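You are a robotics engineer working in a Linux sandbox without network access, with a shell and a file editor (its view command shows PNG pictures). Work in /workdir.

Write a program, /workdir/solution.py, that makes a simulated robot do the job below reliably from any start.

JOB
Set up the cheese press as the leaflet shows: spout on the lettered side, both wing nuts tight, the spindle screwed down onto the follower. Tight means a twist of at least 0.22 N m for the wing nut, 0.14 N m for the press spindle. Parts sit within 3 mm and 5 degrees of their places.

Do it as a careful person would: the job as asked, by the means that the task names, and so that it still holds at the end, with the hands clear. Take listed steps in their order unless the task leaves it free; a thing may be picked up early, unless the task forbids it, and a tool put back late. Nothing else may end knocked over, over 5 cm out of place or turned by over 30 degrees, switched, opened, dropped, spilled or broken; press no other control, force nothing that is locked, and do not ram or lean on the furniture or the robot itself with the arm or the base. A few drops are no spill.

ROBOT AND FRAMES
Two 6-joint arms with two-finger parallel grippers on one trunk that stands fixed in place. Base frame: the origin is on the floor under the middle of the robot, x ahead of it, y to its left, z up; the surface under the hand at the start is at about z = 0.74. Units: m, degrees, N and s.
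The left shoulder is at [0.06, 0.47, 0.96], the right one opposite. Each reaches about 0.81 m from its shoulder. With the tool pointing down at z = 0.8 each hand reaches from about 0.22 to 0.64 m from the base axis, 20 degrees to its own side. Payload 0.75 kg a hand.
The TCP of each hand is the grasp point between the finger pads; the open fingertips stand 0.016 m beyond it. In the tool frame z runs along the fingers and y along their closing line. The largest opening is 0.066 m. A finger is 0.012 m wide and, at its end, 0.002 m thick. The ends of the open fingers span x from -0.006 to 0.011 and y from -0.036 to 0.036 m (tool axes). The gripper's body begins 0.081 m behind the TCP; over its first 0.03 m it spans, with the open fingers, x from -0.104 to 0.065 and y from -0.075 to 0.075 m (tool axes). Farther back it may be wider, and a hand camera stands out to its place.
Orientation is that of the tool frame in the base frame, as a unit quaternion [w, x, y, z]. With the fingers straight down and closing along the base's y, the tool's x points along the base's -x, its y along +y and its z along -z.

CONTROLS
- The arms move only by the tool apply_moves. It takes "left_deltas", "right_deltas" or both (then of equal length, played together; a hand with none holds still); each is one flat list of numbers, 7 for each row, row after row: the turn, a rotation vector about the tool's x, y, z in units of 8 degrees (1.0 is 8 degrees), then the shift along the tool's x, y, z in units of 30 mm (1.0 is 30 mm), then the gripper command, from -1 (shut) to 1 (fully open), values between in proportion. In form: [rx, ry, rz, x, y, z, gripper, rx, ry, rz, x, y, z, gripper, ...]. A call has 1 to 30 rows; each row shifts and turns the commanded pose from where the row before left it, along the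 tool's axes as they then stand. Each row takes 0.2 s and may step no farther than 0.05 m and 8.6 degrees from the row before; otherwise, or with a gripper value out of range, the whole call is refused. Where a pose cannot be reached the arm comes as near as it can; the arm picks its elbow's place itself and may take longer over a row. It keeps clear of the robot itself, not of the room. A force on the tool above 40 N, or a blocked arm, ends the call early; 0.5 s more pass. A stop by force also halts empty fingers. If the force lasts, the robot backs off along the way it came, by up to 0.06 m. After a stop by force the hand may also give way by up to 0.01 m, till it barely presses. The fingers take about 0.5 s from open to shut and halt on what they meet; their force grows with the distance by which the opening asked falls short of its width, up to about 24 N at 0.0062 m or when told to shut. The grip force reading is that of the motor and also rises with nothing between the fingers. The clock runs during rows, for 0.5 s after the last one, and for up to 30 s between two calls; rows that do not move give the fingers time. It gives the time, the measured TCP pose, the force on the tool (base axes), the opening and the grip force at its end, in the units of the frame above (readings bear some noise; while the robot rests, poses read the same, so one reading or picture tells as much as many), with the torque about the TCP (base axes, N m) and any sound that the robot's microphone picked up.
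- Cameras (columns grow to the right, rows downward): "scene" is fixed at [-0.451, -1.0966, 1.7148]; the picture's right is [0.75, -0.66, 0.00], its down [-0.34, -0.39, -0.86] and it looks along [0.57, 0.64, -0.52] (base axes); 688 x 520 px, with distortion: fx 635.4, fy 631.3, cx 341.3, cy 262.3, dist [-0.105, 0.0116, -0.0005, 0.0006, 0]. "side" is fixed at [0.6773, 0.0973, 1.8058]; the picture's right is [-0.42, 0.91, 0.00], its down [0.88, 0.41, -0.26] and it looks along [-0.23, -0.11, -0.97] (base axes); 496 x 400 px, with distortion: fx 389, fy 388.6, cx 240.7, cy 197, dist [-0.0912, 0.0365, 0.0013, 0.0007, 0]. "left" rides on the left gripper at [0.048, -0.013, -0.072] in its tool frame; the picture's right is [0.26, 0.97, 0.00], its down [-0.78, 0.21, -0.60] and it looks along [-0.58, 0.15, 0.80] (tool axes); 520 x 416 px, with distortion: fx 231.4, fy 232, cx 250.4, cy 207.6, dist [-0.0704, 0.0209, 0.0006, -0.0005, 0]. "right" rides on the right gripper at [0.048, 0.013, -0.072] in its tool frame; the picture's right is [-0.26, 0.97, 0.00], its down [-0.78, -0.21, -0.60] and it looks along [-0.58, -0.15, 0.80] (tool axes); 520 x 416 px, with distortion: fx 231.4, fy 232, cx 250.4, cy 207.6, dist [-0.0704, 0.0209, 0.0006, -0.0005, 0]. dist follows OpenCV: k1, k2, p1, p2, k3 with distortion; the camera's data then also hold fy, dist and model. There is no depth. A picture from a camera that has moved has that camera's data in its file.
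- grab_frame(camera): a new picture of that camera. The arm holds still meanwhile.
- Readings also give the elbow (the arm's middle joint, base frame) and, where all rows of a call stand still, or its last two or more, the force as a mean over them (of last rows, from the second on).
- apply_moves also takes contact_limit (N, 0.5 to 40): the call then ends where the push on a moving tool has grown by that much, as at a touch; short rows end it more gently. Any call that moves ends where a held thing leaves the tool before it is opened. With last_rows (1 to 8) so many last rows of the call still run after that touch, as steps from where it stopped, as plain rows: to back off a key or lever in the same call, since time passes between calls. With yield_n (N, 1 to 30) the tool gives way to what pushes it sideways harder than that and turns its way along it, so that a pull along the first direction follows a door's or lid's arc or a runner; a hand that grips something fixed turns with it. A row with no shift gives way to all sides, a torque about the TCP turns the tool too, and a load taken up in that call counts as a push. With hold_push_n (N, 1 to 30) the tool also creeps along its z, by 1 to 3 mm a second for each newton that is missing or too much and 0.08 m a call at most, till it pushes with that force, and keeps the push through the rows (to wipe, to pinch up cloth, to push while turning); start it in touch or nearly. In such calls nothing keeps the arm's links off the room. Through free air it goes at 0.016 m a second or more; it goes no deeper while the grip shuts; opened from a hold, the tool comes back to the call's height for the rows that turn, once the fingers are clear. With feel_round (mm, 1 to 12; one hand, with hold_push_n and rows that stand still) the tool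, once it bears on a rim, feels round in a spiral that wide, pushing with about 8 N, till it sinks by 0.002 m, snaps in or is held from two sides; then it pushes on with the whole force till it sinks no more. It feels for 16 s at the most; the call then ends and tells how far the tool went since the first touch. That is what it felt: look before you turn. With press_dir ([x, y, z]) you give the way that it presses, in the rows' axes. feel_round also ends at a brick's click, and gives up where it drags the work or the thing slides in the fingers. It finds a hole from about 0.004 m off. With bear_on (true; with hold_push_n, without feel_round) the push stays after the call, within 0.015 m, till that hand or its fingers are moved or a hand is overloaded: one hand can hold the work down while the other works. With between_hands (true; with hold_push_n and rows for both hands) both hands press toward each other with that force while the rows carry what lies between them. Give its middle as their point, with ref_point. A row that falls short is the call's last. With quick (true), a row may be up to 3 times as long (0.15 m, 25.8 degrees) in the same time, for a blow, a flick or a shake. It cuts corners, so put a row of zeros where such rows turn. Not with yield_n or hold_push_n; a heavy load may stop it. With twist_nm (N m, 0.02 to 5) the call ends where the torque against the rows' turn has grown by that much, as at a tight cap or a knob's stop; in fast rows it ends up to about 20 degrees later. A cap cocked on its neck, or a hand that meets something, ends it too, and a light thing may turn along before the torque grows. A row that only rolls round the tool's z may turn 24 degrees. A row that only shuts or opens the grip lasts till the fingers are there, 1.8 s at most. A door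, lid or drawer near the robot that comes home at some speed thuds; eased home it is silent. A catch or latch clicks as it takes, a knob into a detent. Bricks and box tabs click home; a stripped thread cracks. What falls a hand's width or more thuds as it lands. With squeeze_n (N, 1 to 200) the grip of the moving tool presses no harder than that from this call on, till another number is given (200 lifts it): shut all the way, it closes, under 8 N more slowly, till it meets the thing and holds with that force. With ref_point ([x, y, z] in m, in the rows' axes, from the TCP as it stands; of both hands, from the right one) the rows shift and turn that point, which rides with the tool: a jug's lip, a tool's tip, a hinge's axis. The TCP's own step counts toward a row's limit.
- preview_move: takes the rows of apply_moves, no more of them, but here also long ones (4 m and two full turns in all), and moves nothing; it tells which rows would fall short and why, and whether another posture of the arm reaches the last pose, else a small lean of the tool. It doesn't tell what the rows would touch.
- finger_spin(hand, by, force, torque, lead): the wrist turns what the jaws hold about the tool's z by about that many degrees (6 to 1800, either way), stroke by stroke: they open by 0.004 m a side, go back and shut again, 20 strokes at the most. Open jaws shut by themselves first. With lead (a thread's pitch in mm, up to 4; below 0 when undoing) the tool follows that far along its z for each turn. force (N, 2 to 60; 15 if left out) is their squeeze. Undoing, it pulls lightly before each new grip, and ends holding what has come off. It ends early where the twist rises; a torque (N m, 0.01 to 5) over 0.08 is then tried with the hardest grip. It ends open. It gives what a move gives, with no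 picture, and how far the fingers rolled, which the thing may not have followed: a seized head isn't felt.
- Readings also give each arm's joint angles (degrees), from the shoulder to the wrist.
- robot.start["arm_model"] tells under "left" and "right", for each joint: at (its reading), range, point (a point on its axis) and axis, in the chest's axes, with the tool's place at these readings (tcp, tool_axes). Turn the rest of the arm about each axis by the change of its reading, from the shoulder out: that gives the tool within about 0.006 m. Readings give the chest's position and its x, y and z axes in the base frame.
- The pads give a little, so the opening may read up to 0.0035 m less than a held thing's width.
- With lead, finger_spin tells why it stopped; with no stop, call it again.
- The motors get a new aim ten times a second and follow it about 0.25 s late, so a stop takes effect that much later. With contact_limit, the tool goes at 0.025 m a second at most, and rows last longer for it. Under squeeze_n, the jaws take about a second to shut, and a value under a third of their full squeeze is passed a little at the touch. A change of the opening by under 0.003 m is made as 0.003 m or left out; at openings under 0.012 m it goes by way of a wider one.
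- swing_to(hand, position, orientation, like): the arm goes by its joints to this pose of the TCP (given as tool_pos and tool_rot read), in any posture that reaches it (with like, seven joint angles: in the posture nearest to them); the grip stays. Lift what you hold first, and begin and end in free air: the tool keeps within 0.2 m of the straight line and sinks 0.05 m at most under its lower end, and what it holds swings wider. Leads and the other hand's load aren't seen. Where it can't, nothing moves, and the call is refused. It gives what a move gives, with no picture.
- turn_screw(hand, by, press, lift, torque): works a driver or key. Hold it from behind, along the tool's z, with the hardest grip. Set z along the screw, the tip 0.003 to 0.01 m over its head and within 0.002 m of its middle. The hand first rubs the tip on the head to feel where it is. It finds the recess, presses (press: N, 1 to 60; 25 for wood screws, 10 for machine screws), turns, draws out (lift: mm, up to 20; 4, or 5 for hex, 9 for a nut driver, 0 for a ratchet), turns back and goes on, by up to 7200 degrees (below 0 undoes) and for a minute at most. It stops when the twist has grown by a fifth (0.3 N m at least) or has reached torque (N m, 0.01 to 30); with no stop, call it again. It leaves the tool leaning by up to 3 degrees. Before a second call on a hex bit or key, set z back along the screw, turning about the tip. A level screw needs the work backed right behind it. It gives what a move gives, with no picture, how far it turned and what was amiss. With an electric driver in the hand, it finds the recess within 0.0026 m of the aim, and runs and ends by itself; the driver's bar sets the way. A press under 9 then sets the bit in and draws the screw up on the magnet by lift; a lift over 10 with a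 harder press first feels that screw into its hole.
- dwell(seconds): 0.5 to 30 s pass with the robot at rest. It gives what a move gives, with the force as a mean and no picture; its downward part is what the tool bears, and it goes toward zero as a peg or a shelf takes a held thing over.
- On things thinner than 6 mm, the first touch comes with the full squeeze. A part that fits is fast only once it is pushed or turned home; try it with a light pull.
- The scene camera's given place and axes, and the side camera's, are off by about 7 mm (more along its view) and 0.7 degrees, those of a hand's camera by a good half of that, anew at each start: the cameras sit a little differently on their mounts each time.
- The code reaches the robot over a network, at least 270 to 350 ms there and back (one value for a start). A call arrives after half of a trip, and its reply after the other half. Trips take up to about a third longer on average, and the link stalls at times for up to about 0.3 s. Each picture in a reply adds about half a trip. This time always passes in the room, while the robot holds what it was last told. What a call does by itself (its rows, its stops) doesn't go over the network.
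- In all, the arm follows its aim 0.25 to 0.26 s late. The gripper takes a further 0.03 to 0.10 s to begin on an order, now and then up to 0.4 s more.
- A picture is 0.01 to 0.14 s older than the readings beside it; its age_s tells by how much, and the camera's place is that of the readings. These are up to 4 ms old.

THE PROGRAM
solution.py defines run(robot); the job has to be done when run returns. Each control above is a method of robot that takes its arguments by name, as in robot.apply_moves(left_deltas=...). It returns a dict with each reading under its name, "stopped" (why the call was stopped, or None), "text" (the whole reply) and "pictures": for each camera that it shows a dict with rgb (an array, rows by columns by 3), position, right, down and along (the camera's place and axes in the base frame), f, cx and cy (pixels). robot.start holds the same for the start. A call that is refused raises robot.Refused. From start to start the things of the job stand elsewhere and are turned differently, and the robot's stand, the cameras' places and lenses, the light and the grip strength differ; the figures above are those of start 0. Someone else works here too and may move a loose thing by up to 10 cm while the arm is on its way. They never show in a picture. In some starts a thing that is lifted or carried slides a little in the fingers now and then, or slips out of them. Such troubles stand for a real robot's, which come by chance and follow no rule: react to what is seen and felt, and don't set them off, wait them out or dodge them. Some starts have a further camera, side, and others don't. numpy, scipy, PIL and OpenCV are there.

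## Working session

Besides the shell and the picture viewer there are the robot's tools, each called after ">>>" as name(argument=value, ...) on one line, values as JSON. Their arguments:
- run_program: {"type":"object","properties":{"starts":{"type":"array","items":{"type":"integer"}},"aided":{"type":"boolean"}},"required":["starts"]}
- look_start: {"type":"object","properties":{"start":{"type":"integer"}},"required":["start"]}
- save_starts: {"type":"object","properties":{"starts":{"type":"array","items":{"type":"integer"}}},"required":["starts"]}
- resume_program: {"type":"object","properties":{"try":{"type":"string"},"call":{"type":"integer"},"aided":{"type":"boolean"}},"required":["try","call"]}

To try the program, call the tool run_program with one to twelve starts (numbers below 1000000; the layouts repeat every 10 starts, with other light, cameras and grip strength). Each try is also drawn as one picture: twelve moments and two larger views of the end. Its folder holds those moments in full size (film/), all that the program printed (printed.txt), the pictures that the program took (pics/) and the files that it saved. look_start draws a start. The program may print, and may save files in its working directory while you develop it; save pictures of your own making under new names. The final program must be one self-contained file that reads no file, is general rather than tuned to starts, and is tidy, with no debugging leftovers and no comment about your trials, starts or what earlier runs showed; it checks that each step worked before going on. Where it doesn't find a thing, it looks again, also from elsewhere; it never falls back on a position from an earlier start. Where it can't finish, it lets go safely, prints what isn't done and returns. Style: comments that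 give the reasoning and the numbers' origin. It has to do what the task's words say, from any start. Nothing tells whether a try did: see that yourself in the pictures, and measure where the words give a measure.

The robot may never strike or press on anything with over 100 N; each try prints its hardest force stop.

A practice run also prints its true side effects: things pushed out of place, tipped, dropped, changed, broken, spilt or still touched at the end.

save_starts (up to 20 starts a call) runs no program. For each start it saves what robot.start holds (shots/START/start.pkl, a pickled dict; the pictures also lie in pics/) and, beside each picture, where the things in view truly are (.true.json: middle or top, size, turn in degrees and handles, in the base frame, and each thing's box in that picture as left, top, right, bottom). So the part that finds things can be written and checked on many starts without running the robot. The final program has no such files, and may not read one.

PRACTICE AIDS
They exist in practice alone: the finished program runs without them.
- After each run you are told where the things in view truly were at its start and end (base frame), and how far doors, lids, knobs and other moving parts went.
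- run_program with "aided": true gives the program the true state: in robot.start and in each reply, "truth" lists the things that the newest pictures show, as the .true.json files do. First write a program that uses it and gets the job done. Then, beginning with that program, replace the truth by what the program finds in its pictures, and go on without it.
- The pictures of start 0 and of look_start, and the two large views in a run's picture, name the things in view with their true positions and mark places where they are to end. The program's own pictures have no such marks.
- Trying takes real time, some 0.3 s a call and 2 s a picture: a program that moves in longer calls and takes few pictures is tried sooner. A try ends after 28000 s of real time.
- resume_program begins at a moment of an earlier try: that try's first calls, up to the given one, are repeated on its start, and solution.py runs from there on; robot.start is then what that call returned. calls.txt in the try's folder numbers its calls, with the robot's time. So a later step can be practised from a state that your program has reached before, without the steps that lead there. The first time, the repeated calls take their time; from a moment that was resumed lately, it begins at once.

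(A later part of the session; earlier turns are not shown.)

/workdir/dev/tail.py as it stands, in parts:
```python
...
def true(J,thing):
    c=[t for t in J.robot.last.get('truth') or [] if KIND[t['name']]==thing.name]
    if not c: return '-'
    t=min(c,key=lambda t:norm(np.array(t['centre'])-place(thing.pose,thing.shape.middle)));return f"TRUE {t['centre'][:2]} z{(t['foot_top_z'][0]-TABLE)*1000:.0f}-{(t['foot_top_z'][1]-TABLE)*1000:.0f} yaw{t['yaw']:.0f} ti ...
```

```bash
cd /workdir; ls -t v | head -40; ls runs/002*; ls runs/017_start20 runs/017_start20/o | head -60; cat runs/017_start20/dev.txt | cut -c1-220 | head -100
```

```text
z.png
o.png
l.png
a.png
drag.png
c.png
b.png
side_b.png
side_a.png
scene_b.png
scene_a.png
calls.txt
film
film.png
log.pkl
pics
printed.txt
solution.py
runs/017_start20:
calls.txt
dev.txt
film
film.png
log.pkl
o
pics
printed.txt
snaps.pkl
solution.py
tubes.state

runs/017_start20/o:
001.jpg
002.jpg
003.jpg
004.jpg
005.jpg
006.jpg
007.jpg
008.jpg
009.jpg
010.jpg
011.jpg
012.jpg
013.jpg
014.jpg
015.jpg
016.jpg
017.jpg
018.jpg
[0] TAKE tube right lean 51 [ 35.6084  43.0569  92.0429 -81.4836  32.6879 119.4524]
[4] look 1 right  boa95 tub89 spi32 nut45 tub92
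[8] look 2 right  boa91 tub88 spi31 nut44 tub95
[12] took 0.0179 [-0.7  0.   0.2] [ 0.  0. -0.]
[14] look 3 right  boa98 tub92 spi17 nut41 tub91
[16] look 4 right  bas85 boa91 mol98 fol51 tip67 tip58 tub85
[18] look 5 left  bas85 boa100 tra90 mol77 fol66 tip88 tub100
[18] hover [  0.8  -0.2 196. ] [-0.6 -1.2  0.4] TRUE [0.358, -0.035] z231-356 yaw-112 tilt2
[20] look 6 right  bas88 boa89 mol95 fol60 tip68 tip65 tub88
[21] look 7 left  bas84 boa100 tra90 mol77 fol73 tip88 tub96
[22] peck [  1.3   0.5 175.3] [ 0.2 -0.1 -0.1] [-0.3  0.   1.2] TRUE [0.36, -0.035] z209-334 yaw-113 tilt0
[23] look 8 left  bas86 boa100 tra87 mol79 fol78 tip91 tub100
[24] look 9 right  bas88 boa90 mol94 fol49 tip71 tip65 tub91
[24] seen [  1.2   0.2 173.5] [-0.1 -0.1  0.5] [0. 0. 0.]
[25] peck [ -0.5  -0.2 168.9] [-0.1 -0.2 -0. ] [0.6 1.4 5.2] TRUE [0.357, -0.035] z203-328 yaw-113 tilt1
[26] look 10 left  bas88 boa100 tra91 mol77 fol73 tip91 tub94
[27] look 11 right  bas91 boa90 mol92 fol59 tip62 tub71
[27] seen [ -0.3  -0.3 167. ] [-0.5 -0.4  0.1] [-0.0011 -0.0002  0.    ]
[28] push tube [  0.5  -0.2 166.7] [-0.4 -0.7  0.4] hand [ -0.1   0.2 166.7] [0.8 1.7 5.9] 0.0174 TRUE [0.358, -0.035] z201-326 yaw-114 tilt1
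[29] push tube [  1.5  -0.  165. ] [-0.3 -1.   0.5] hand [  0.6   0.3 165. ] [1.1 1.9 8.9] 0.0174 TRUE [0.359, -0.034] z200-325 yaw-116 tilt2
[30] push tube [  2.9  -0.6 162.1] [-0.2 -1.4  0.3] hand [  1.7  -0.4 162.1] [ 2.2  5.3 11.8] 0.0172 TRUE [0.359, -0.035] z197-323 yaw-117 tilt2
[32] look 12 left  bas91 boa100 tra89 mol83 fol76 tub85
[32] push tube [  1.    0.1 159.8] [-0.9 -0.7  0.6] hand [  1.3  -0.8 158.2] [ 2.3  6.4 11.8] 0.0169 TRUE [0.358, -0.035] z194-319 yaw-117 tilt2
[33] push tube [ -0.8   0.9 157.9] [-0.6 -0.9  0.5] hand [ -0.6  -0.2 156.2] [ 0.8  1.9 10. ] 0.0166 TRUE [0.354, -0.033] z192-318 yaw-117 tilt6
[34] push tube [ -0.9   1.5 157.4] [-0.6 -0.8  0.7] hand [ -0.6   0.3 155.8] [-0.5  0.8 12. ] 0.0166 TRUE [0.354, -0.032] z192-318 yaw-118 tilt7
[35] push tube [ -0.6   1.9 155.8] [-0.6 -0.8  1. ] hand [ -0.3   0.8 154.2] [-0.1 -0.1 14.3] 0.0166 TRUE [0.353, -0.031] z191-317 yaw-119 tilt8
[37] look 13 left  bas85 boa100 tra90 mol79 fol76 tub68
[37] push tube [  1.4   0.6 157.3] [-3.5 -4.1  1. ] hand [  1.1  -0.3 150.4] [ 0.6  2.2 15.3] 0.0161 TRUE [0.353, -0.032] z190-317 yaw-118 tilt8
[38] push tube [  2.3   0.3 155.3] [-3.3 -4.5  0.9] hand [  1.8  -0.8 148.4] [ 0.9  2.6 16.1] 0.0159 TRUE [0.353, -0.032] z190-317 yaw-118 tilt8
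[39] push tube [  2.1  -0.1 154.3] [-3.  -4.6  0.5] hand [  1.5  -1.4 147.4] [ 0.7 -0.2 17.1] 0.0159 TRUE [0.353, -0.032] z190-317 yaw-118 tilt8
[40] push tube [  3.2  -0.5 148.5] [-3.3 -4.7  0.3] hand [  2.5  -1.7 141.7] [-1.3 -8.  15.9] 0.0159 TRUE [0.353, -0.032] z190-316 yaw-118 tilt8
[42] look 14 left  bas86 boa100 tra90 mol79 fol72 tub80
[42] push tube [  1.7  -0.5 156.8] [-4.3 -6.9 -0.1] hand [  2.6  -2.  137.5] [ -1.2 -10.5  15.4] 0.0159 TRUE [0.353, -0.032] z190-316 yaw-118 tilt8
[43] push tube [  1.7  -0.9 152.9] [-4.5 -7.  -0.5] hand [  2.5  -2.2 133.7] [  0.6 -12.2  14.3] 0.0161 TRUE [0.352, -0.032] z190-316 yaw-118 tilt8
[44] push tube [  2.   -0.9 148.9] [-4.9 -6.9 -1.2] hand [  2.7  -2.1 129.7] [ -0.5 -15.7  15.8] 0.0161 TRUE [0.352, -0.033] z190-316 yaw-118 tilt8
[45] push tube [  2.2  -0.6 140.8] [-5.1 -6.8 -1.8] hand [  3.   -1.8 121.6] [  0.9 -15.6  12.6] 0.0161 TRUE [0.357, -0.036] z187-312 yaw-113 tilt2
[47] look 15 left  bas83 boa100 tra89 mol79 fol72 tub45
[47] push tube [  1.9  -0.4 139.7] [-5.2 -6.8 -2.1] hand [  2.6  -1.5 120.4] [  2.1 -14.8  13.8] 0.0161 TRUE [0.357, -0.036] z186-311 yaw-113 tilt2
[48] push tube [  1.7  -0.5 133.4] [-5.2 -6.9 -2.7] hand [  2.4  -1.6 114.1] [  4.8 -14.3  12.1] 0.0161 TRUE [0.358, -0.036] z180-305 yaw-113 tilt1
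[49] push tube [  1.8   0.8 131.3] [-4.9 -7.1 -3.2] hand [  2.3  -0.5 112. ] [  4.4 -15.9  14.7] 0.0161 TRUE [0.358, -0.035] z180-305 yaw-113 tilt1
[50] push tube [  1.3   1.  130. ] [-4.9 -7.2 -3.3] hand [  1.9  -0.3 110.7] [  6.6 -11.6  15.8] 0.0161 TRUE [0.358, -0.035] z179-304 yaw-113 tilt1
[52] look 16 left  bas57 boa100 tra54 mol75 fol48 tub41
[52] push tube [  1.4   1.3 127.4] [-4.5 -7.5 -4. ] hand [  1.8  -0.2 108.2] [ 6.5 -9.5 16.3] 0.0164 TRUE [0.358, -0.035] z179-304 yaw-113 tilt1
[53] push tube [ -0.8   3.2 120.3] [-4.2 -7.6 -4.1] hand [ -0.6   1.5 101.1] [ 8.3 -5.8 12.4] 0.0159 TRUE [0.358, -0.035] z179-304 yaw-112 tilt1
[54] push tube [ -2.8   4.4 115.3] [-3.9 -7.5 -3.6] hand [-2.5  2.5 96. ] [ 9.8 -1.6 12.1] 0.0156 TRUE [0.358, -0.034] z179-304 yaw-111 tilt0
[55] push tube [ -6.2   6.3 107.5] [-3.8 -7.4 -2.3] hand [-5.8  4.4 88.2] [10.9  5.1  8.2] 0.0143 TRUE [0.358, -0.034] z180-304 yaw-108 tilt0
[57] look 17 left  bas54 boa100 tra55 mol66 fol59 tip32 tub49
[57] push tube [-11.    7.2 101.5] [-4.7 -6.8  0.4] hand [-10.1   6.   82.2] [10.1  9.5 11.8] 0.0078 TRUE [0.358, -0.035] z179-304 yaw-112 tilt1
[58] push tube [-11.2   6.9 101.1] [-4.3 -6.6  1.7] hand [-10.1   5.6  81.9] [ 4.   6.9 13.6] 0.0078 TRUE [0.358, -0.035] z179-304 yaw-112 tilt1
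[59] push tube [-10.9   6.3  99.3] [-4.3 -6.5  3.6] hand [-9.7  5.1 80. ] [-3.1  3.3 17.6] 0.0078 TRUE [0.358, -0.035] z179-304 yaw-112 tilt1
[60] pull tube [-10.9   6.1  99.3] [-4.3 -6.3  3.8] hand [-9.6  5.  80. ] [-6.7  3.9 15.9] 0.0078 TRUE [0.358, -0.035] z179-304 yaw-112 tilt1
[61] pull tube [-11.    5.8  99.4] [-4.3 -5.9  4.6] hand [-9.4  4.7 80. ] [-9.6  1.9 11.6] 0.0078 TRUE [0.358, -0.035] z179-304 yaw-112 tilt1
[62] pull tube [-10.7   5.6  99.5] [-4.2 -5.4  5. ] hand [-8.8  4.5 80.2] [-12.6   4.4  11.6] 0.0078 TRUE [0.359, -0.035] z180-305 yaw-112 tilt1
[63] pull tube [ -6.9   4.6 101.1] [-4.3 -4.9  5.5] hand [-4.7  3.6 81.7] [-13.1   2.5   7.9] 0.0078 TRUE [0.364, -0.036] z181-306 yaw-112 tilt1
[64] pull tube [ 26.8 -15.4  99.7] [-3.7 -4.6  2.2] hand [ 29.1 -16.9  80.3] [ 1.5  8.8 -3. ] 0.0075 TRUE [0.396, -0.056] z180-304 yaw-123 tilt0
[65] pull tube [  8.4 -11.9 100.3] [-4.2 -4.3  0.4] hand [ 10.7 -13.4  80.9] [ 0.1 -8.  -8.4] 0.0078 TRUE [0.378, -0.054] z180-304 yaw-118 tilt0
[66] pull tube [ -1.1  -3.7 100.5] [-4.5 -3.9 -1.1] hand [ 1.3 -5.1 81.1] [ -2.7 -13.9 -12.1] 0.0078 TRUE [0.368, -0.046] z180-304 yaw-115 tilt0
[67] pull tube [ -4.3   3.  104.3] [-4.3 -4.  -1. ] hand [-2.   1.4 84.9] [ -3.6 -14.3 -13.8] 0.0081 TRUE [0.365, -0.04] z183-308 yaw-115 tilt1
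[68] pull tube [ -4.5   3.2 105.3] [-4.4 -3.9 -1.1] hand [-2.1  1.7 85.9] [ -3.5 -10.  -13.6] 0.0081 TRUE [0.365, -0.041] z184-309 yaw-115 tilt1
[69] push tube [ -2.4   4.7 103.7] [-3.9 -3.8 -0.6] hand [ 0.1  3.  84.2] [ 1.3  4.7 -9.5] 0.0078 TRUE [0.367, -0.038] z182-307 yaw-116 tilt1
[70] push tube [ -2.2   6.4 100.7] [-4.5 -5.   1.5] hand [-0.2  5.2 81.4] [ 6.3 15.9 -3.2] 0.0078 TRUE [0.367, -0.035] z180-304 yaw-115 tilt0
[71] push tube [ -3.9   5.2 100.4] [-4.1 -5.5  3.2] hand [-2.1  3.9 81.1] [ 7.2 20.9 -0.3] 0.0078 TRUE [0.366, -0.036] z180-304 yaw-115 tilt0
[72] push tube [ -4.    4.6 100.4] [-3.8 -5.7  4.7] hand [-2.2  3.2 81. ] [ 7.3 22.   4.2] 0.0078 TRUE [0.366, -0.036] z180-304 yaw-115 tilt0
[73] push tube [ -3.8   4.3 100.3] [-3.7 -6.   5.5] hand [-2.2  2.9 80.9] [ 4.5 20.1  8.5] 0.0078 TRUE [0.366, -0.036] z180-304 yaw-115 tilt0
[74] push tube [-3.4  4.4 99.6] [-3.4 -6.4  6.6] hand [-2.   2.9 80.3] [ 3.6 20.5 12.4] 0.0078 TRUE [0.366, -0.036] z180-304 yaw-115 tilt0
[75] push tube [-2.3  3.4 95.2] [-3.  -6.9  6.8] hand [-1.1  1.7 75.9] [ 3.4 21.  12.7] 0.0078 TRUE [0.365, -0.036] z180-304 yaw-115 tilt0
[76] push tube [-1.3  3.3 91.6] [-2.2 -7.2  6.9] hand [-0.1  1.2 72.2] [ 2.5 18.6 13.7] 0.0081 TRUE [0.365, -0.036] z180-304 yaw-115 tilt0
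[77] push tube [ 0.4  3.1 86.9] [-1.6 -7.3  6.5] hand [ 1.5  0.7 67.5] [ 3.8 17.8 14.3] 0.0078 TRUE [0.365, -0.037] z180-304 yaw-115 tilt0
[78] push tube [ 1.6  2.5 81.9] [-1.1 -7.8  6.1] hand [ 2.4 -0.2 62.5] [ 3.8 19.2 14.5] 0.0078 TRUE [0.366, -0.037] z180-304 yaw-115 tilt0
[79] push tube [ 2.1  2.3 77.4] [-0.5 -8.2  5.8] hand [ 2.7 -0.7 58. ] [ 5.9 20.2 14.4] 0.0078 TRUE [0.366, -0.037] z180-304 yaw-115 tilt0
[80] push tube [ 2.7  2.  70.8] [-0.3 -8.5  5.3] hand [ 3.1 -1.2 51.3] [ 7.1 20.5 14.9] 0.0078 TRUE [0.366, -0.037] z180-304 yaw-115 tilt1
[81] push tube [ 2.1  0.5 63.8] [-0.3 -8.4  4.7] hand [ 2.6 -2.7 44.3] [ 9.  19.1 15.3] 0.0078 TRUE [0.365, -0.039] z180-304 yaw-115 tilt1
[82] push tube [ 1.1 -1.1 52.3] [-1.1 -8.2  4.5] hand [ 1.6 -4.  33. ] [ 6.4 10.3 13.9] 0.0078 TRUE [0.364, -0.04] z180-304 yaw-115 tilt1
[88] look 18 right  bas71 boa15 tra39 mol58 tub68 tub32
[88] seated [ 0.4  1.4 52.8] [8.1 0.8 4.6] TRUE [0.364, -0.04] z180-304 yaw-115 tilt1
[89] CHECKPOINT tubes call 89
[89] end 193 s real 10 cpu
```

```bash
cd /workdir; cat start0/pics/000_scene.true.json 2>/dev/null | head -c 200; python3 -c "
import json
d=json.load(open('shots/0/pics/000_scene.true.json'))
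for t in (d if isinstance(d,list) else d.get('things',d)): print(t)
" | cut -c1-400
```

```text
{'name': 'cheese press base', 'centre': [0.55, 0.002, 0.843], 'size': [0.24, 0.16, 0.206], 'yaw': -94.0, 'tilt': 0, 'foot_top_z': [0.74, 0.945], 'box': [300, 235, 397, 315]}
{'name': 'whey tray', 'centre': [0.504, 0.221, 0.75], 'size': [0.124, 0.167, 0.02], 'yaw': -88.0, 'tilt': 0, 'foot_top_z': [0.74, 0.76], 'box': [261, 243, 313, 273]}
{'name': 'cheese mold', 'centre': [0.46, 0.389, 0.782], 'size': [0.096, 0.096, 0.085], 'yaw': 69.0, 'tilt': 0, 'foot_top_z': [0.74, 0.825], 'box': [225, 214, 259, 253]}
{'name': 'wooden follower', 'centre': [0.604, 0.375, 0.762], 'size': [0.087, 0.087, 0.045], 'yaw': -88.0, 'tilt': 0, 'foot_top_z': [0.74, 0.785], 'box': [269, 218, 296, 239]}
{'name': 'crossbar', 'centre': [0.355, 0.015, 0.75], 'size': [0.23, 0.034, 0.02], 'yaw': 49.0, 'tilt': 0, 'foot_top_z': [0.74, 0.76], 'box': [280, 280, 297, 337]}
{'name': 'pillar tube', 'centre': [0.585, -0.22, 0.812], 'size': [0.02, 0.019, 0.124], 'yaw': -90.0, 'tilt': 0, 'foot_top_z': [0.75, 0.874], 'box': [410, 270, 422, 315]}
{'name': 'press washer', 'centre': [0.473, -0.22, 0.762], 'size': [0.026, 0.025, 0.004], 'yaw': -90.0, 'tilt': 0, 'foot_top_z': [0.76, 0.764], 'box': [378, 322, 390, 330]}
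{'name': 'pillar tube', 'centre': [0.585, -0.29, 0.812], 'size': [0.02, 0.019, 0.124], 'yaw': -90.0, 'tilt': 0, 'foot_top_z': [0.75, 0.874], 'box': [431, 281, 443, 326]}
{'name': 'press washer', 'centre': [0.473, -0.29, 0.762], 'size': [0.026, 0.025, 0.004], 'yaw': -90.0, 'tilt': 0, 'foot_top_z': [0.76, 0.764], 'box': [399, 335, 409, 343]}
{'name': 'wing nut', 'centre': [0.663, -0.318, 0.749], 'size': [0.046, 0.017, 0.023], 'yaw': -20.0, 'tilt': 90, 'foot_top_z': [0.74, 0.757], 'box': [455, 313, 472, 322]}
{'name': 'wing nut', 'centre': [0.4, -0.378, 0.749], 'size': [0.046, 0.017, 0.023], 'yaw': 153.0, 'tilt': 90, 'foot_top_z': [0.74, 0.757], 'box': [399, 369, 419, 380]}
{'name': 'press spindle', 'centre': [0.639, -0.195, 0.772], 'size': [0.044, 0.044, 0.074], 'yaw': -64.0, 'tilt': 90, 'foot_top_z': [0.75, 0.794], 'box': [409, 286, 428, 307]}
{'name': 'press parts board', 'centre': [0.53, -0.3, 0.762], 'size': [0.22, 0.18, 0.045], 'yaw': -90.0, 'tilt': 0, 'foot_top_z': [0.74, 0.785], 'box': [366, 305, 480, 376]}
{'name': 'cheese press leaflet', 'centre': [0.82, -0.087, 0.873], 'size': [0.42, 0.193, 0.265], 'yaw': -91.0, 'tilt': 0, 'foot_top_z': [0.74, 1.005], 'box': [364, 157, 517, 308]}
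```

View /workdir/v/l.png

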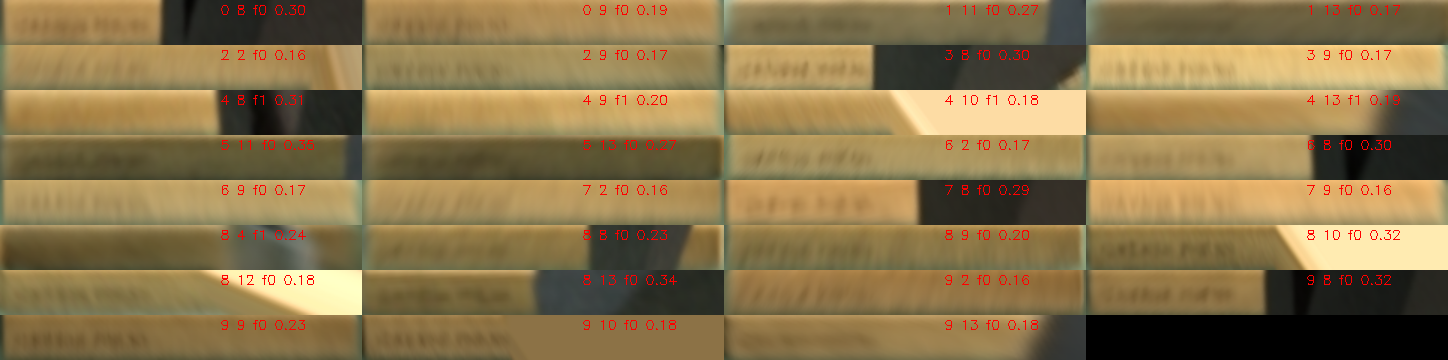

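```bash
cd /workdir; ls runs/017_start20/pics | head -50; cat runs/017_start20/printed.txt | tail -30 | cut -c1-400; cat runs/014_start20/dev.txt | cut -c1-200 | sed -n 1,80p
```

```text
604_right.json
604_right.png
608_right.json
608_right.png
612_right.json
612_right.png
618_right.json
618_right.png
620_right.json
620_right.png
622_left.json
622_left.png
624_right.json
624_right.png
625_left.json
625_left.png
627_left.json
627_left.png
628_right.json
628_right.png
631_left.json
631_left.png
632_right.json
632_right.png
637_left.json
637_left.png
642_left.json
642_left.png
647_left.json
647_left.png
652_left.json
652_left.png
657_left.json
657_left.png
662_left.json
662_left.png
694_right.json
694_right.png
[0] TAKE tube right lean 48 [ 34.9885  40.9936  90.9479 -72.0415  31.7462 109.4615]
[4] look 1 right  {'board': 0.93, 'tube': 0.96, 'spindle': 0.32, 'nut': 0.5}
[7] look 2 right  {'board': 0.97, 'tube': 0.9, 'spindle': 0.29, 'nut': 0.46}
[10] took 0.0174 [-0.   0.   0.2] [-0. -0. -0.]
[12] look 3 right  {'board': 0.97, 'tube': 0.95, 'spindle': 0.28, 'nut': 0.39}
[14] look 4 right  {'board': 0.95, 'mold': 0.97, 'tube': 0.93}
[16] look 5 right  {'board': 0.98, 'mold': 1.0, 'follower': 0.58, 'tube': 0.93}
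[21] look 6 right  {'board': 0.98, 'mold': 1.0, 'follower': 0.54, 'tube': 0.95}
[21] above [  0.6   0.5 173.5] [ 0.  -0.1  0. ]
[22] STOPPED apply_moves stopped in row 2 (right hand): it sank and bears again, or is held from two sides; the commanded pose is now the measured one
[22] FEEL [ 0.6 -2.7 -8.1] [ 0.4 -1.2 -0.4] [1.1 3.2 1.5] 
 t: 1141.8
left_tool_pos: [0.3016, 0.4706, 1.0635]
left_tool_rot: [0.01, 0.004, 1.0, 0.004]
left_wrist_force: [-0.6, -0.4, -0.6]
left_mean force: [-0.05, -0.03, 0.1]
left_ft_torque: [0.0, -0.04, 0.0]
left_finger_gap: 0.066
left_finger_force: 0.0
left_joint angles: [0.2, -22.9, 0.0, 112.2, -0.4, 89.7, -0.4]
left_elbow: [-0.0018, 0.47, 1.26]
right_tool_pos: [0.3622, -0.0381, 0.9955]
right_tool_rot: [0.374, 0.154, 0.914, -0.019]
right_wrist_force: [1.1, 3.2, 1.5]
right_mean force: [0.11, 0.18, 5.57]
right_ft_torque: [0.04, 0.16, -0.02]
right_finger_gap: 0.0164
right_finger_force: 27.2
right_joint angles: [70.1, 28.7, 0.0, 71.9, -44.8, 77.3, 98.8]
right_elbow: [0.127, -0.2851, 1.1951]
right joint
[23] look 7 right  {'board': 0.92, 'crossbar': 0.93, 'mold': 1.0, 'follower': 0.57, 'tube': 0.97}
[23] felt [  0.7  -1.2 165.9] [ 0.7 -1.3 -0.5]
[24]   down [  4.8  -0.9 160.3] [ 0.3 -1.1  0.3] [-0.9 -2.  11.1]
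[25] look 8 right  {'board': 0.96, 'crossbar': 0.89, 'mold': 0.98, 'follower': 0.54, 'tube': 0.95}
[26]   down [ 10.6  -2.5 157.8] [-0.8 -2.   0.8] [ 0.1  0.  18.5]
[27] look 9 right  {'board': 0.9, 'crossbar': 0.9, 'mold': 1.0, 'tube': 0.95}
[28]   down [  4.9  -2.7 146. ] [-0.1 -1.6 -0.7] [ 1.  -0.1 12.9]
[29]   down [  3.3  -2.3 133.8] [-0.7 -0.9  0.1] [ 0.7 -1.6 15.3]
[30] look 10 right  {'board': 0.91, 'crossbar': 0.91, 'mold': 0.94, 'tube': 0.93, 'follower': 0.44}
[31]   down [  1.6  -1.2 134.7] [-1.1 -1.3  0.8] [-3.7 -9.2 14.7]
[32] look 11 right  {'board': 0.89, 'crossbar': 0.9, 'mold': 0.95, 'tube': 0.97, 'follower': 0.28}
[38] look 12 right  {'board': 0.91, 'crossbar': 0.88, 'mold': 0.93, 'follower': 0.4, 'tube': 0.95}
[38] seated [  1.    0.8 135.9] [-0.6 -0.7  0.8]
[38] TAKE tube right lean 48 [ 32.7628  45.41    81.7418 -57.2348  54.3902 115.6743]
[41] look 13 right  {'board': 0.95, 'crossbar': 0.93, 'nut': 0.36, 'tube': 0.87}
[45] look 14 right  {'board': 0.92, 'crossbar': 0.92, 'nut': 0.37, 'tube': 0.78}
[48] took 0.0172 [ 0.4 -0.  -0. ] [ 0. -0. -0.]
[50] look 15 right  {'board': 0.93, 'crossbar': 0.91, 'nut': 0.31, 'tube': 0.92}
[53] look 16 right  {'base': 0.91, 'tray': 1.0, 'mold': 0.72, 'tube': 0.95, 'follower': 0.4}
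[55] look 17 right  {'base': 0.96, 'tray': 0.97, 'mold': 0.82, 'tube': 0.92, 'follower': 0.5}
[57] look 18 right  {'base': 0.94, 'tray': 0.95, 'mold': 0.84, 'tube': 0.92, 'follower': 0.42}
[57] above [  1.8  -0.2 173.3] [ 0.  -0.2  0.2]
[58] FEEL [ 3.  -4.4 -5.3] [ 1.2 -0.6 -0.4] [5.9 1.6 9.4] 
 t: 1219.0
left_tool_pos: [0.3016, 0.4706, 1.0635]
left_tool_rot: [0.01, 0.004, 1.0, 0.004]
left_wrist_force: [0.0, 0.3, 0.0]
left_mean force: [-0.07, 0.05, 0.02]
left_ft_torque: [0.02, 0.0, -0.01]
left_finger_gap: 0.066
left_finger_force: 0.1
left_joint angles: [0.2, -22.9, 0.0, 112.2, -0.4, 89.7, -0.4]
left_elbow: [-0.0018, 0.47, 1.26]
right_tool_pos: [0.3219, -0.217, 1.0089]
right_tool_rot: [-0.22, 0.774, -0.479, -0.349]
right_wrist_force: [5.9, 1.6, 9.4]
right_mean force: [-0.04, 0.2, 6.33]
right_ft_torque: [-0.1, 0.04, 0.18]
right_finger_gap: 0.0164
right_finger_force: 26.7
right_joint angles: [19.8, 2.4, 0.0, 110.5, 49.5, 79.6, -112.0]
right_elbow: [0.1281, -0.4458, 1.2569]
right joints
[59] look 19 right  {'base': 0.94, 'tray': 0.85, 'mold': 0.85, 'tube': 0.76, 'follower': 0.36}
[59] felt [  8.1  -5.4 162.9] [-1.3 -2.  -0.5]
[60]   down [ -0.1   2.9 151.6] [ 0.8 -0.4 -0.5] [ 2.   0.3 15.8]
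[61] look 20 right  {'base': 0.95, 'tray': 0.97, 'mold': 0.84, 'tube': 0.4, 'follower': 0.44}
[62]   down [  0.4   3.2 138.1] [ 0.5 -0.6  0.2] [ 3.3  2.4 18.6]
[63] look 21 right  {'base': 0.98, 'tray': 0.84, 'mold': 0.85, 'tube': 0.47, 'follower': 0.47}
```

```bash
cd /workdir; cat > /tmp/z.py <<'E'
import cv2,numpy as np,json
ims=[]
for n in (622,625,627,632-1,637,642,647,652,657):
    im=cv2.imread(f'runs/017_start20/pics/{n}_left.png')
    ims.append(im)
cv2.imwrite('v/a.png',np.vstack([np.hstack(ims[i:i+3]) for i in (0,3,6)]))
E
python3 /tmp/z.py; ls runs/002*/pics | head -30; ls runs
```

```text
000_left.json
000_left.png
000_right.json
000_right.png
000_scene.json
000_scene.png
000_side.json
000_side.png
007_left.json
007_left.png
010_right.json
010_right.png
013_right.json
013_right.png
015_right.json
015_right.png
017_right.json
017_right.png
002_start0
003_start0
004_start0
005_start0
005_start16
006_start16
007_start0
007_start1
007_start2
007_start3
007_start4
007_start5
007_start6
007_start7
007_start8
007_start9
008_start0
008_start1
009_start5
010_start0
010_start5
010_start8
011_start0
011_start1
011_start4
011_start6
012_start0
012_start1
012_start4
012_start6
013_start20
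013_start21
013_start22
013_start23
013_start24
013_start25
013_start26
013_start27
013_start28
013_start29
014_start20
015_start20
016_start20
017_start20
```

View /workdir/v/a.png

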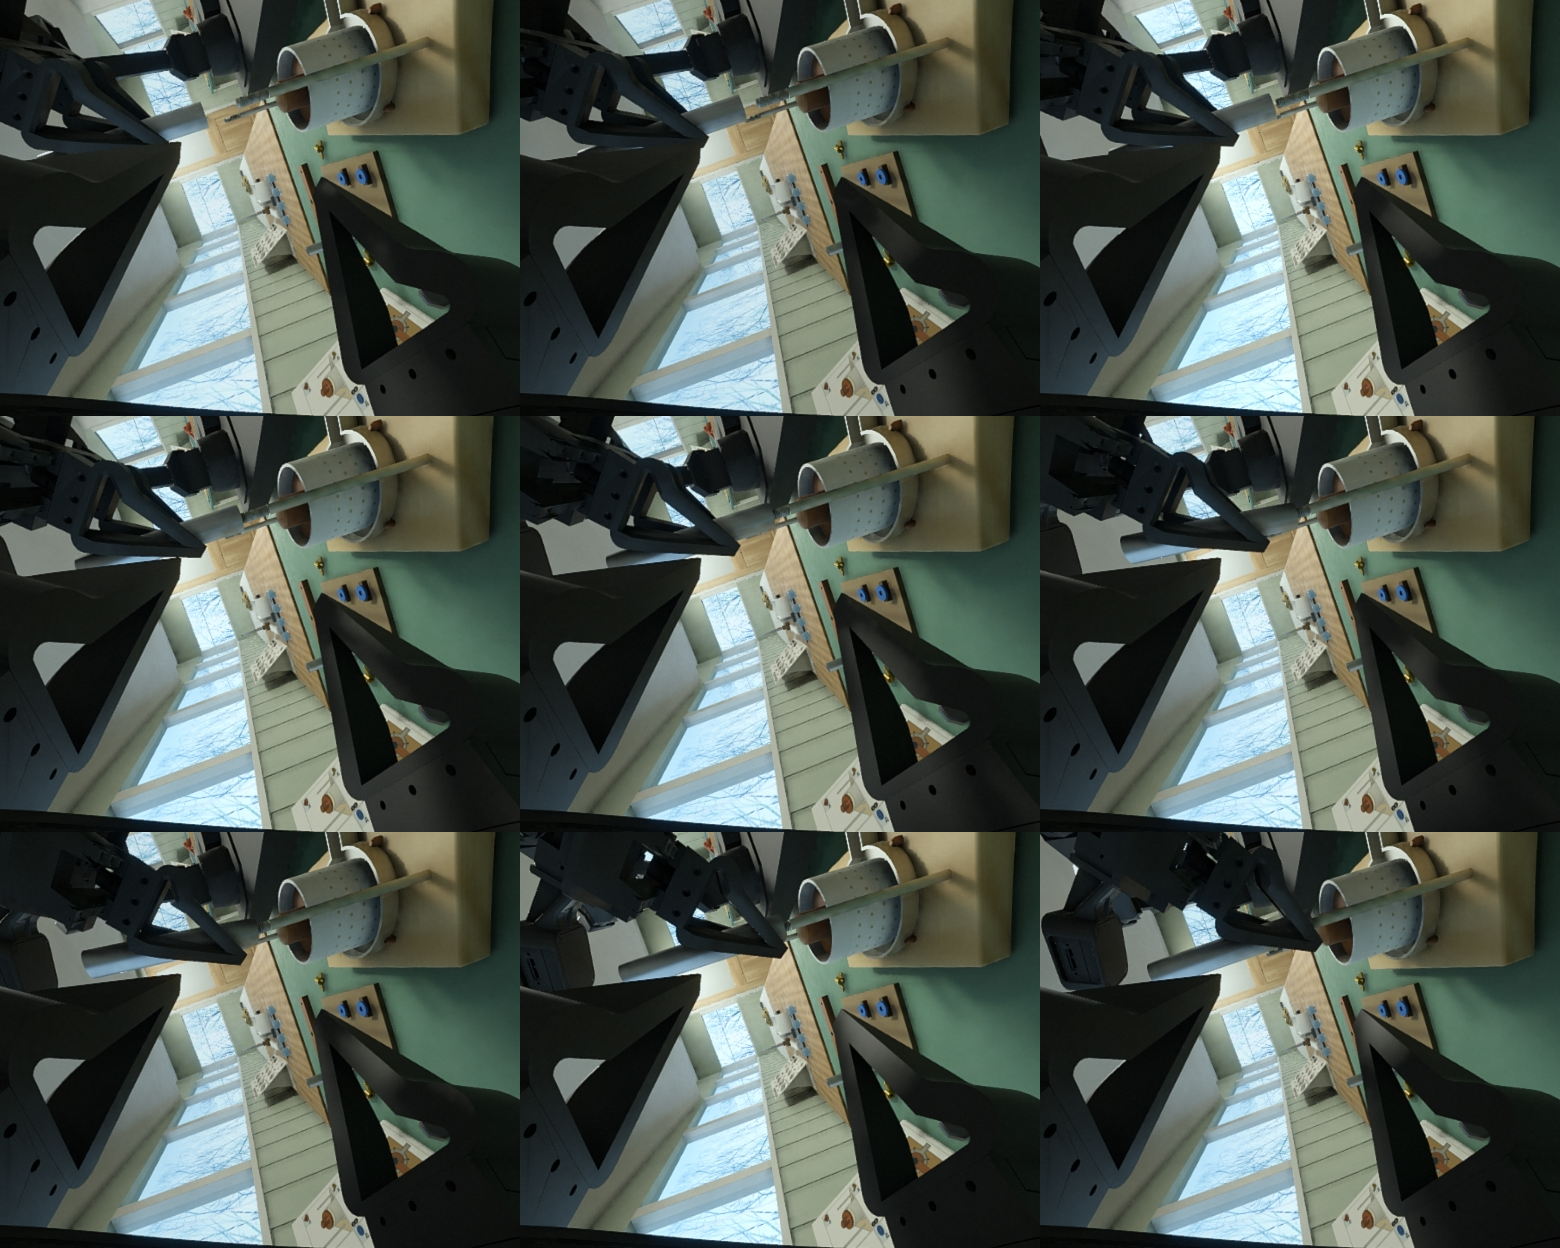

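```bash
cd /workdir; cat > /tmp/z.py <<'E'
import cv2,numpy as np,json
ims=[]
for n in (622,625,627,631,637,642,647,652):
    im=cv2.imread(f'runs/017_start20/pics/{n}_left.png')
    im=cv2.resize(im[60:160,170:330],None,fx=5,fy=5,interpolation=cv2.INTER_CUBIC)
    ims.append(np.clip(im*1.5,0,255).astype(np.uint8))
cv2.imwrite('v/a.png',np.vstack([np.hstack(ims[i:i+2]) for i in (0,2,4)]))
E
python3 /tmp/z.py; cat runs/002_start0/calls.txt | cut -c1-150 | head -30; cat runs/003_start0/calls.txt | cut -c1-100 | head -40
```

```text
1 2.7 s apply_moves
2 3.7 s apply_moves
3 4.7 s apply_moves
4 5.7 s apply_moves
5 6.8 s apply_moves
6 7.1 s grab_frame
7 9.1 s apply_moves
8 10.6 s apply_moves
9 10.9 s grab_frame
10 12.1 s apply_moves
11 12.4 s grab_frame
12 13.6 s apply_moves
13 13.9 s grab_frame
14 15.1 s apply_moves
15 15.4 s grab_frame
16 15.8 s preview_move
1 1.7 s swing_to
2 2.9 s apply_moves
3 6.0 s apply_moves
4 7.2 s apply_moves
5 7.5 s grab_frame
6 8.9 s apply_moves
7 10.5 s apply_moves
8 11.7 s apply_moves
9 12.0 s grab_frame
10 13.4 s apply_moves
11 14.6 s apply_moves
12 16.4 s apply_moves
13 16.8 s grab_frame
14 18.6 s apply_moves
15 20.9 s apply_moves
16 22.1 s apply_moves
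17 22.4 s grab_frame
18 23.6 s apply_moves
19 25.3 s apply_moves
20 26.9 s apply_moves
21 27.2 s grab_frame
22 28.8 s apply_moves
23 30.4 s apply_moves
24 32.4 s apply_moves
25 32.7 s grab_frame
26 34.7 s apply_moves
27 37.5 s apply_moves
28 38.9 s apply_moves
29 39.2 s grab_frame
30 40.8 s apply_moves
31 42.2 s apply_moves
32 44.5 s apply_moves
33 44.8 s grab_frame
34 46.9 s apply_moves
35 48.8 s apply_moves
36 51.0 s apply_moves
37 51.3 s grab_frame
38 53.7 s apply_moves
39 54.9 s apply_moves
40 57.1 s apply_moves
```

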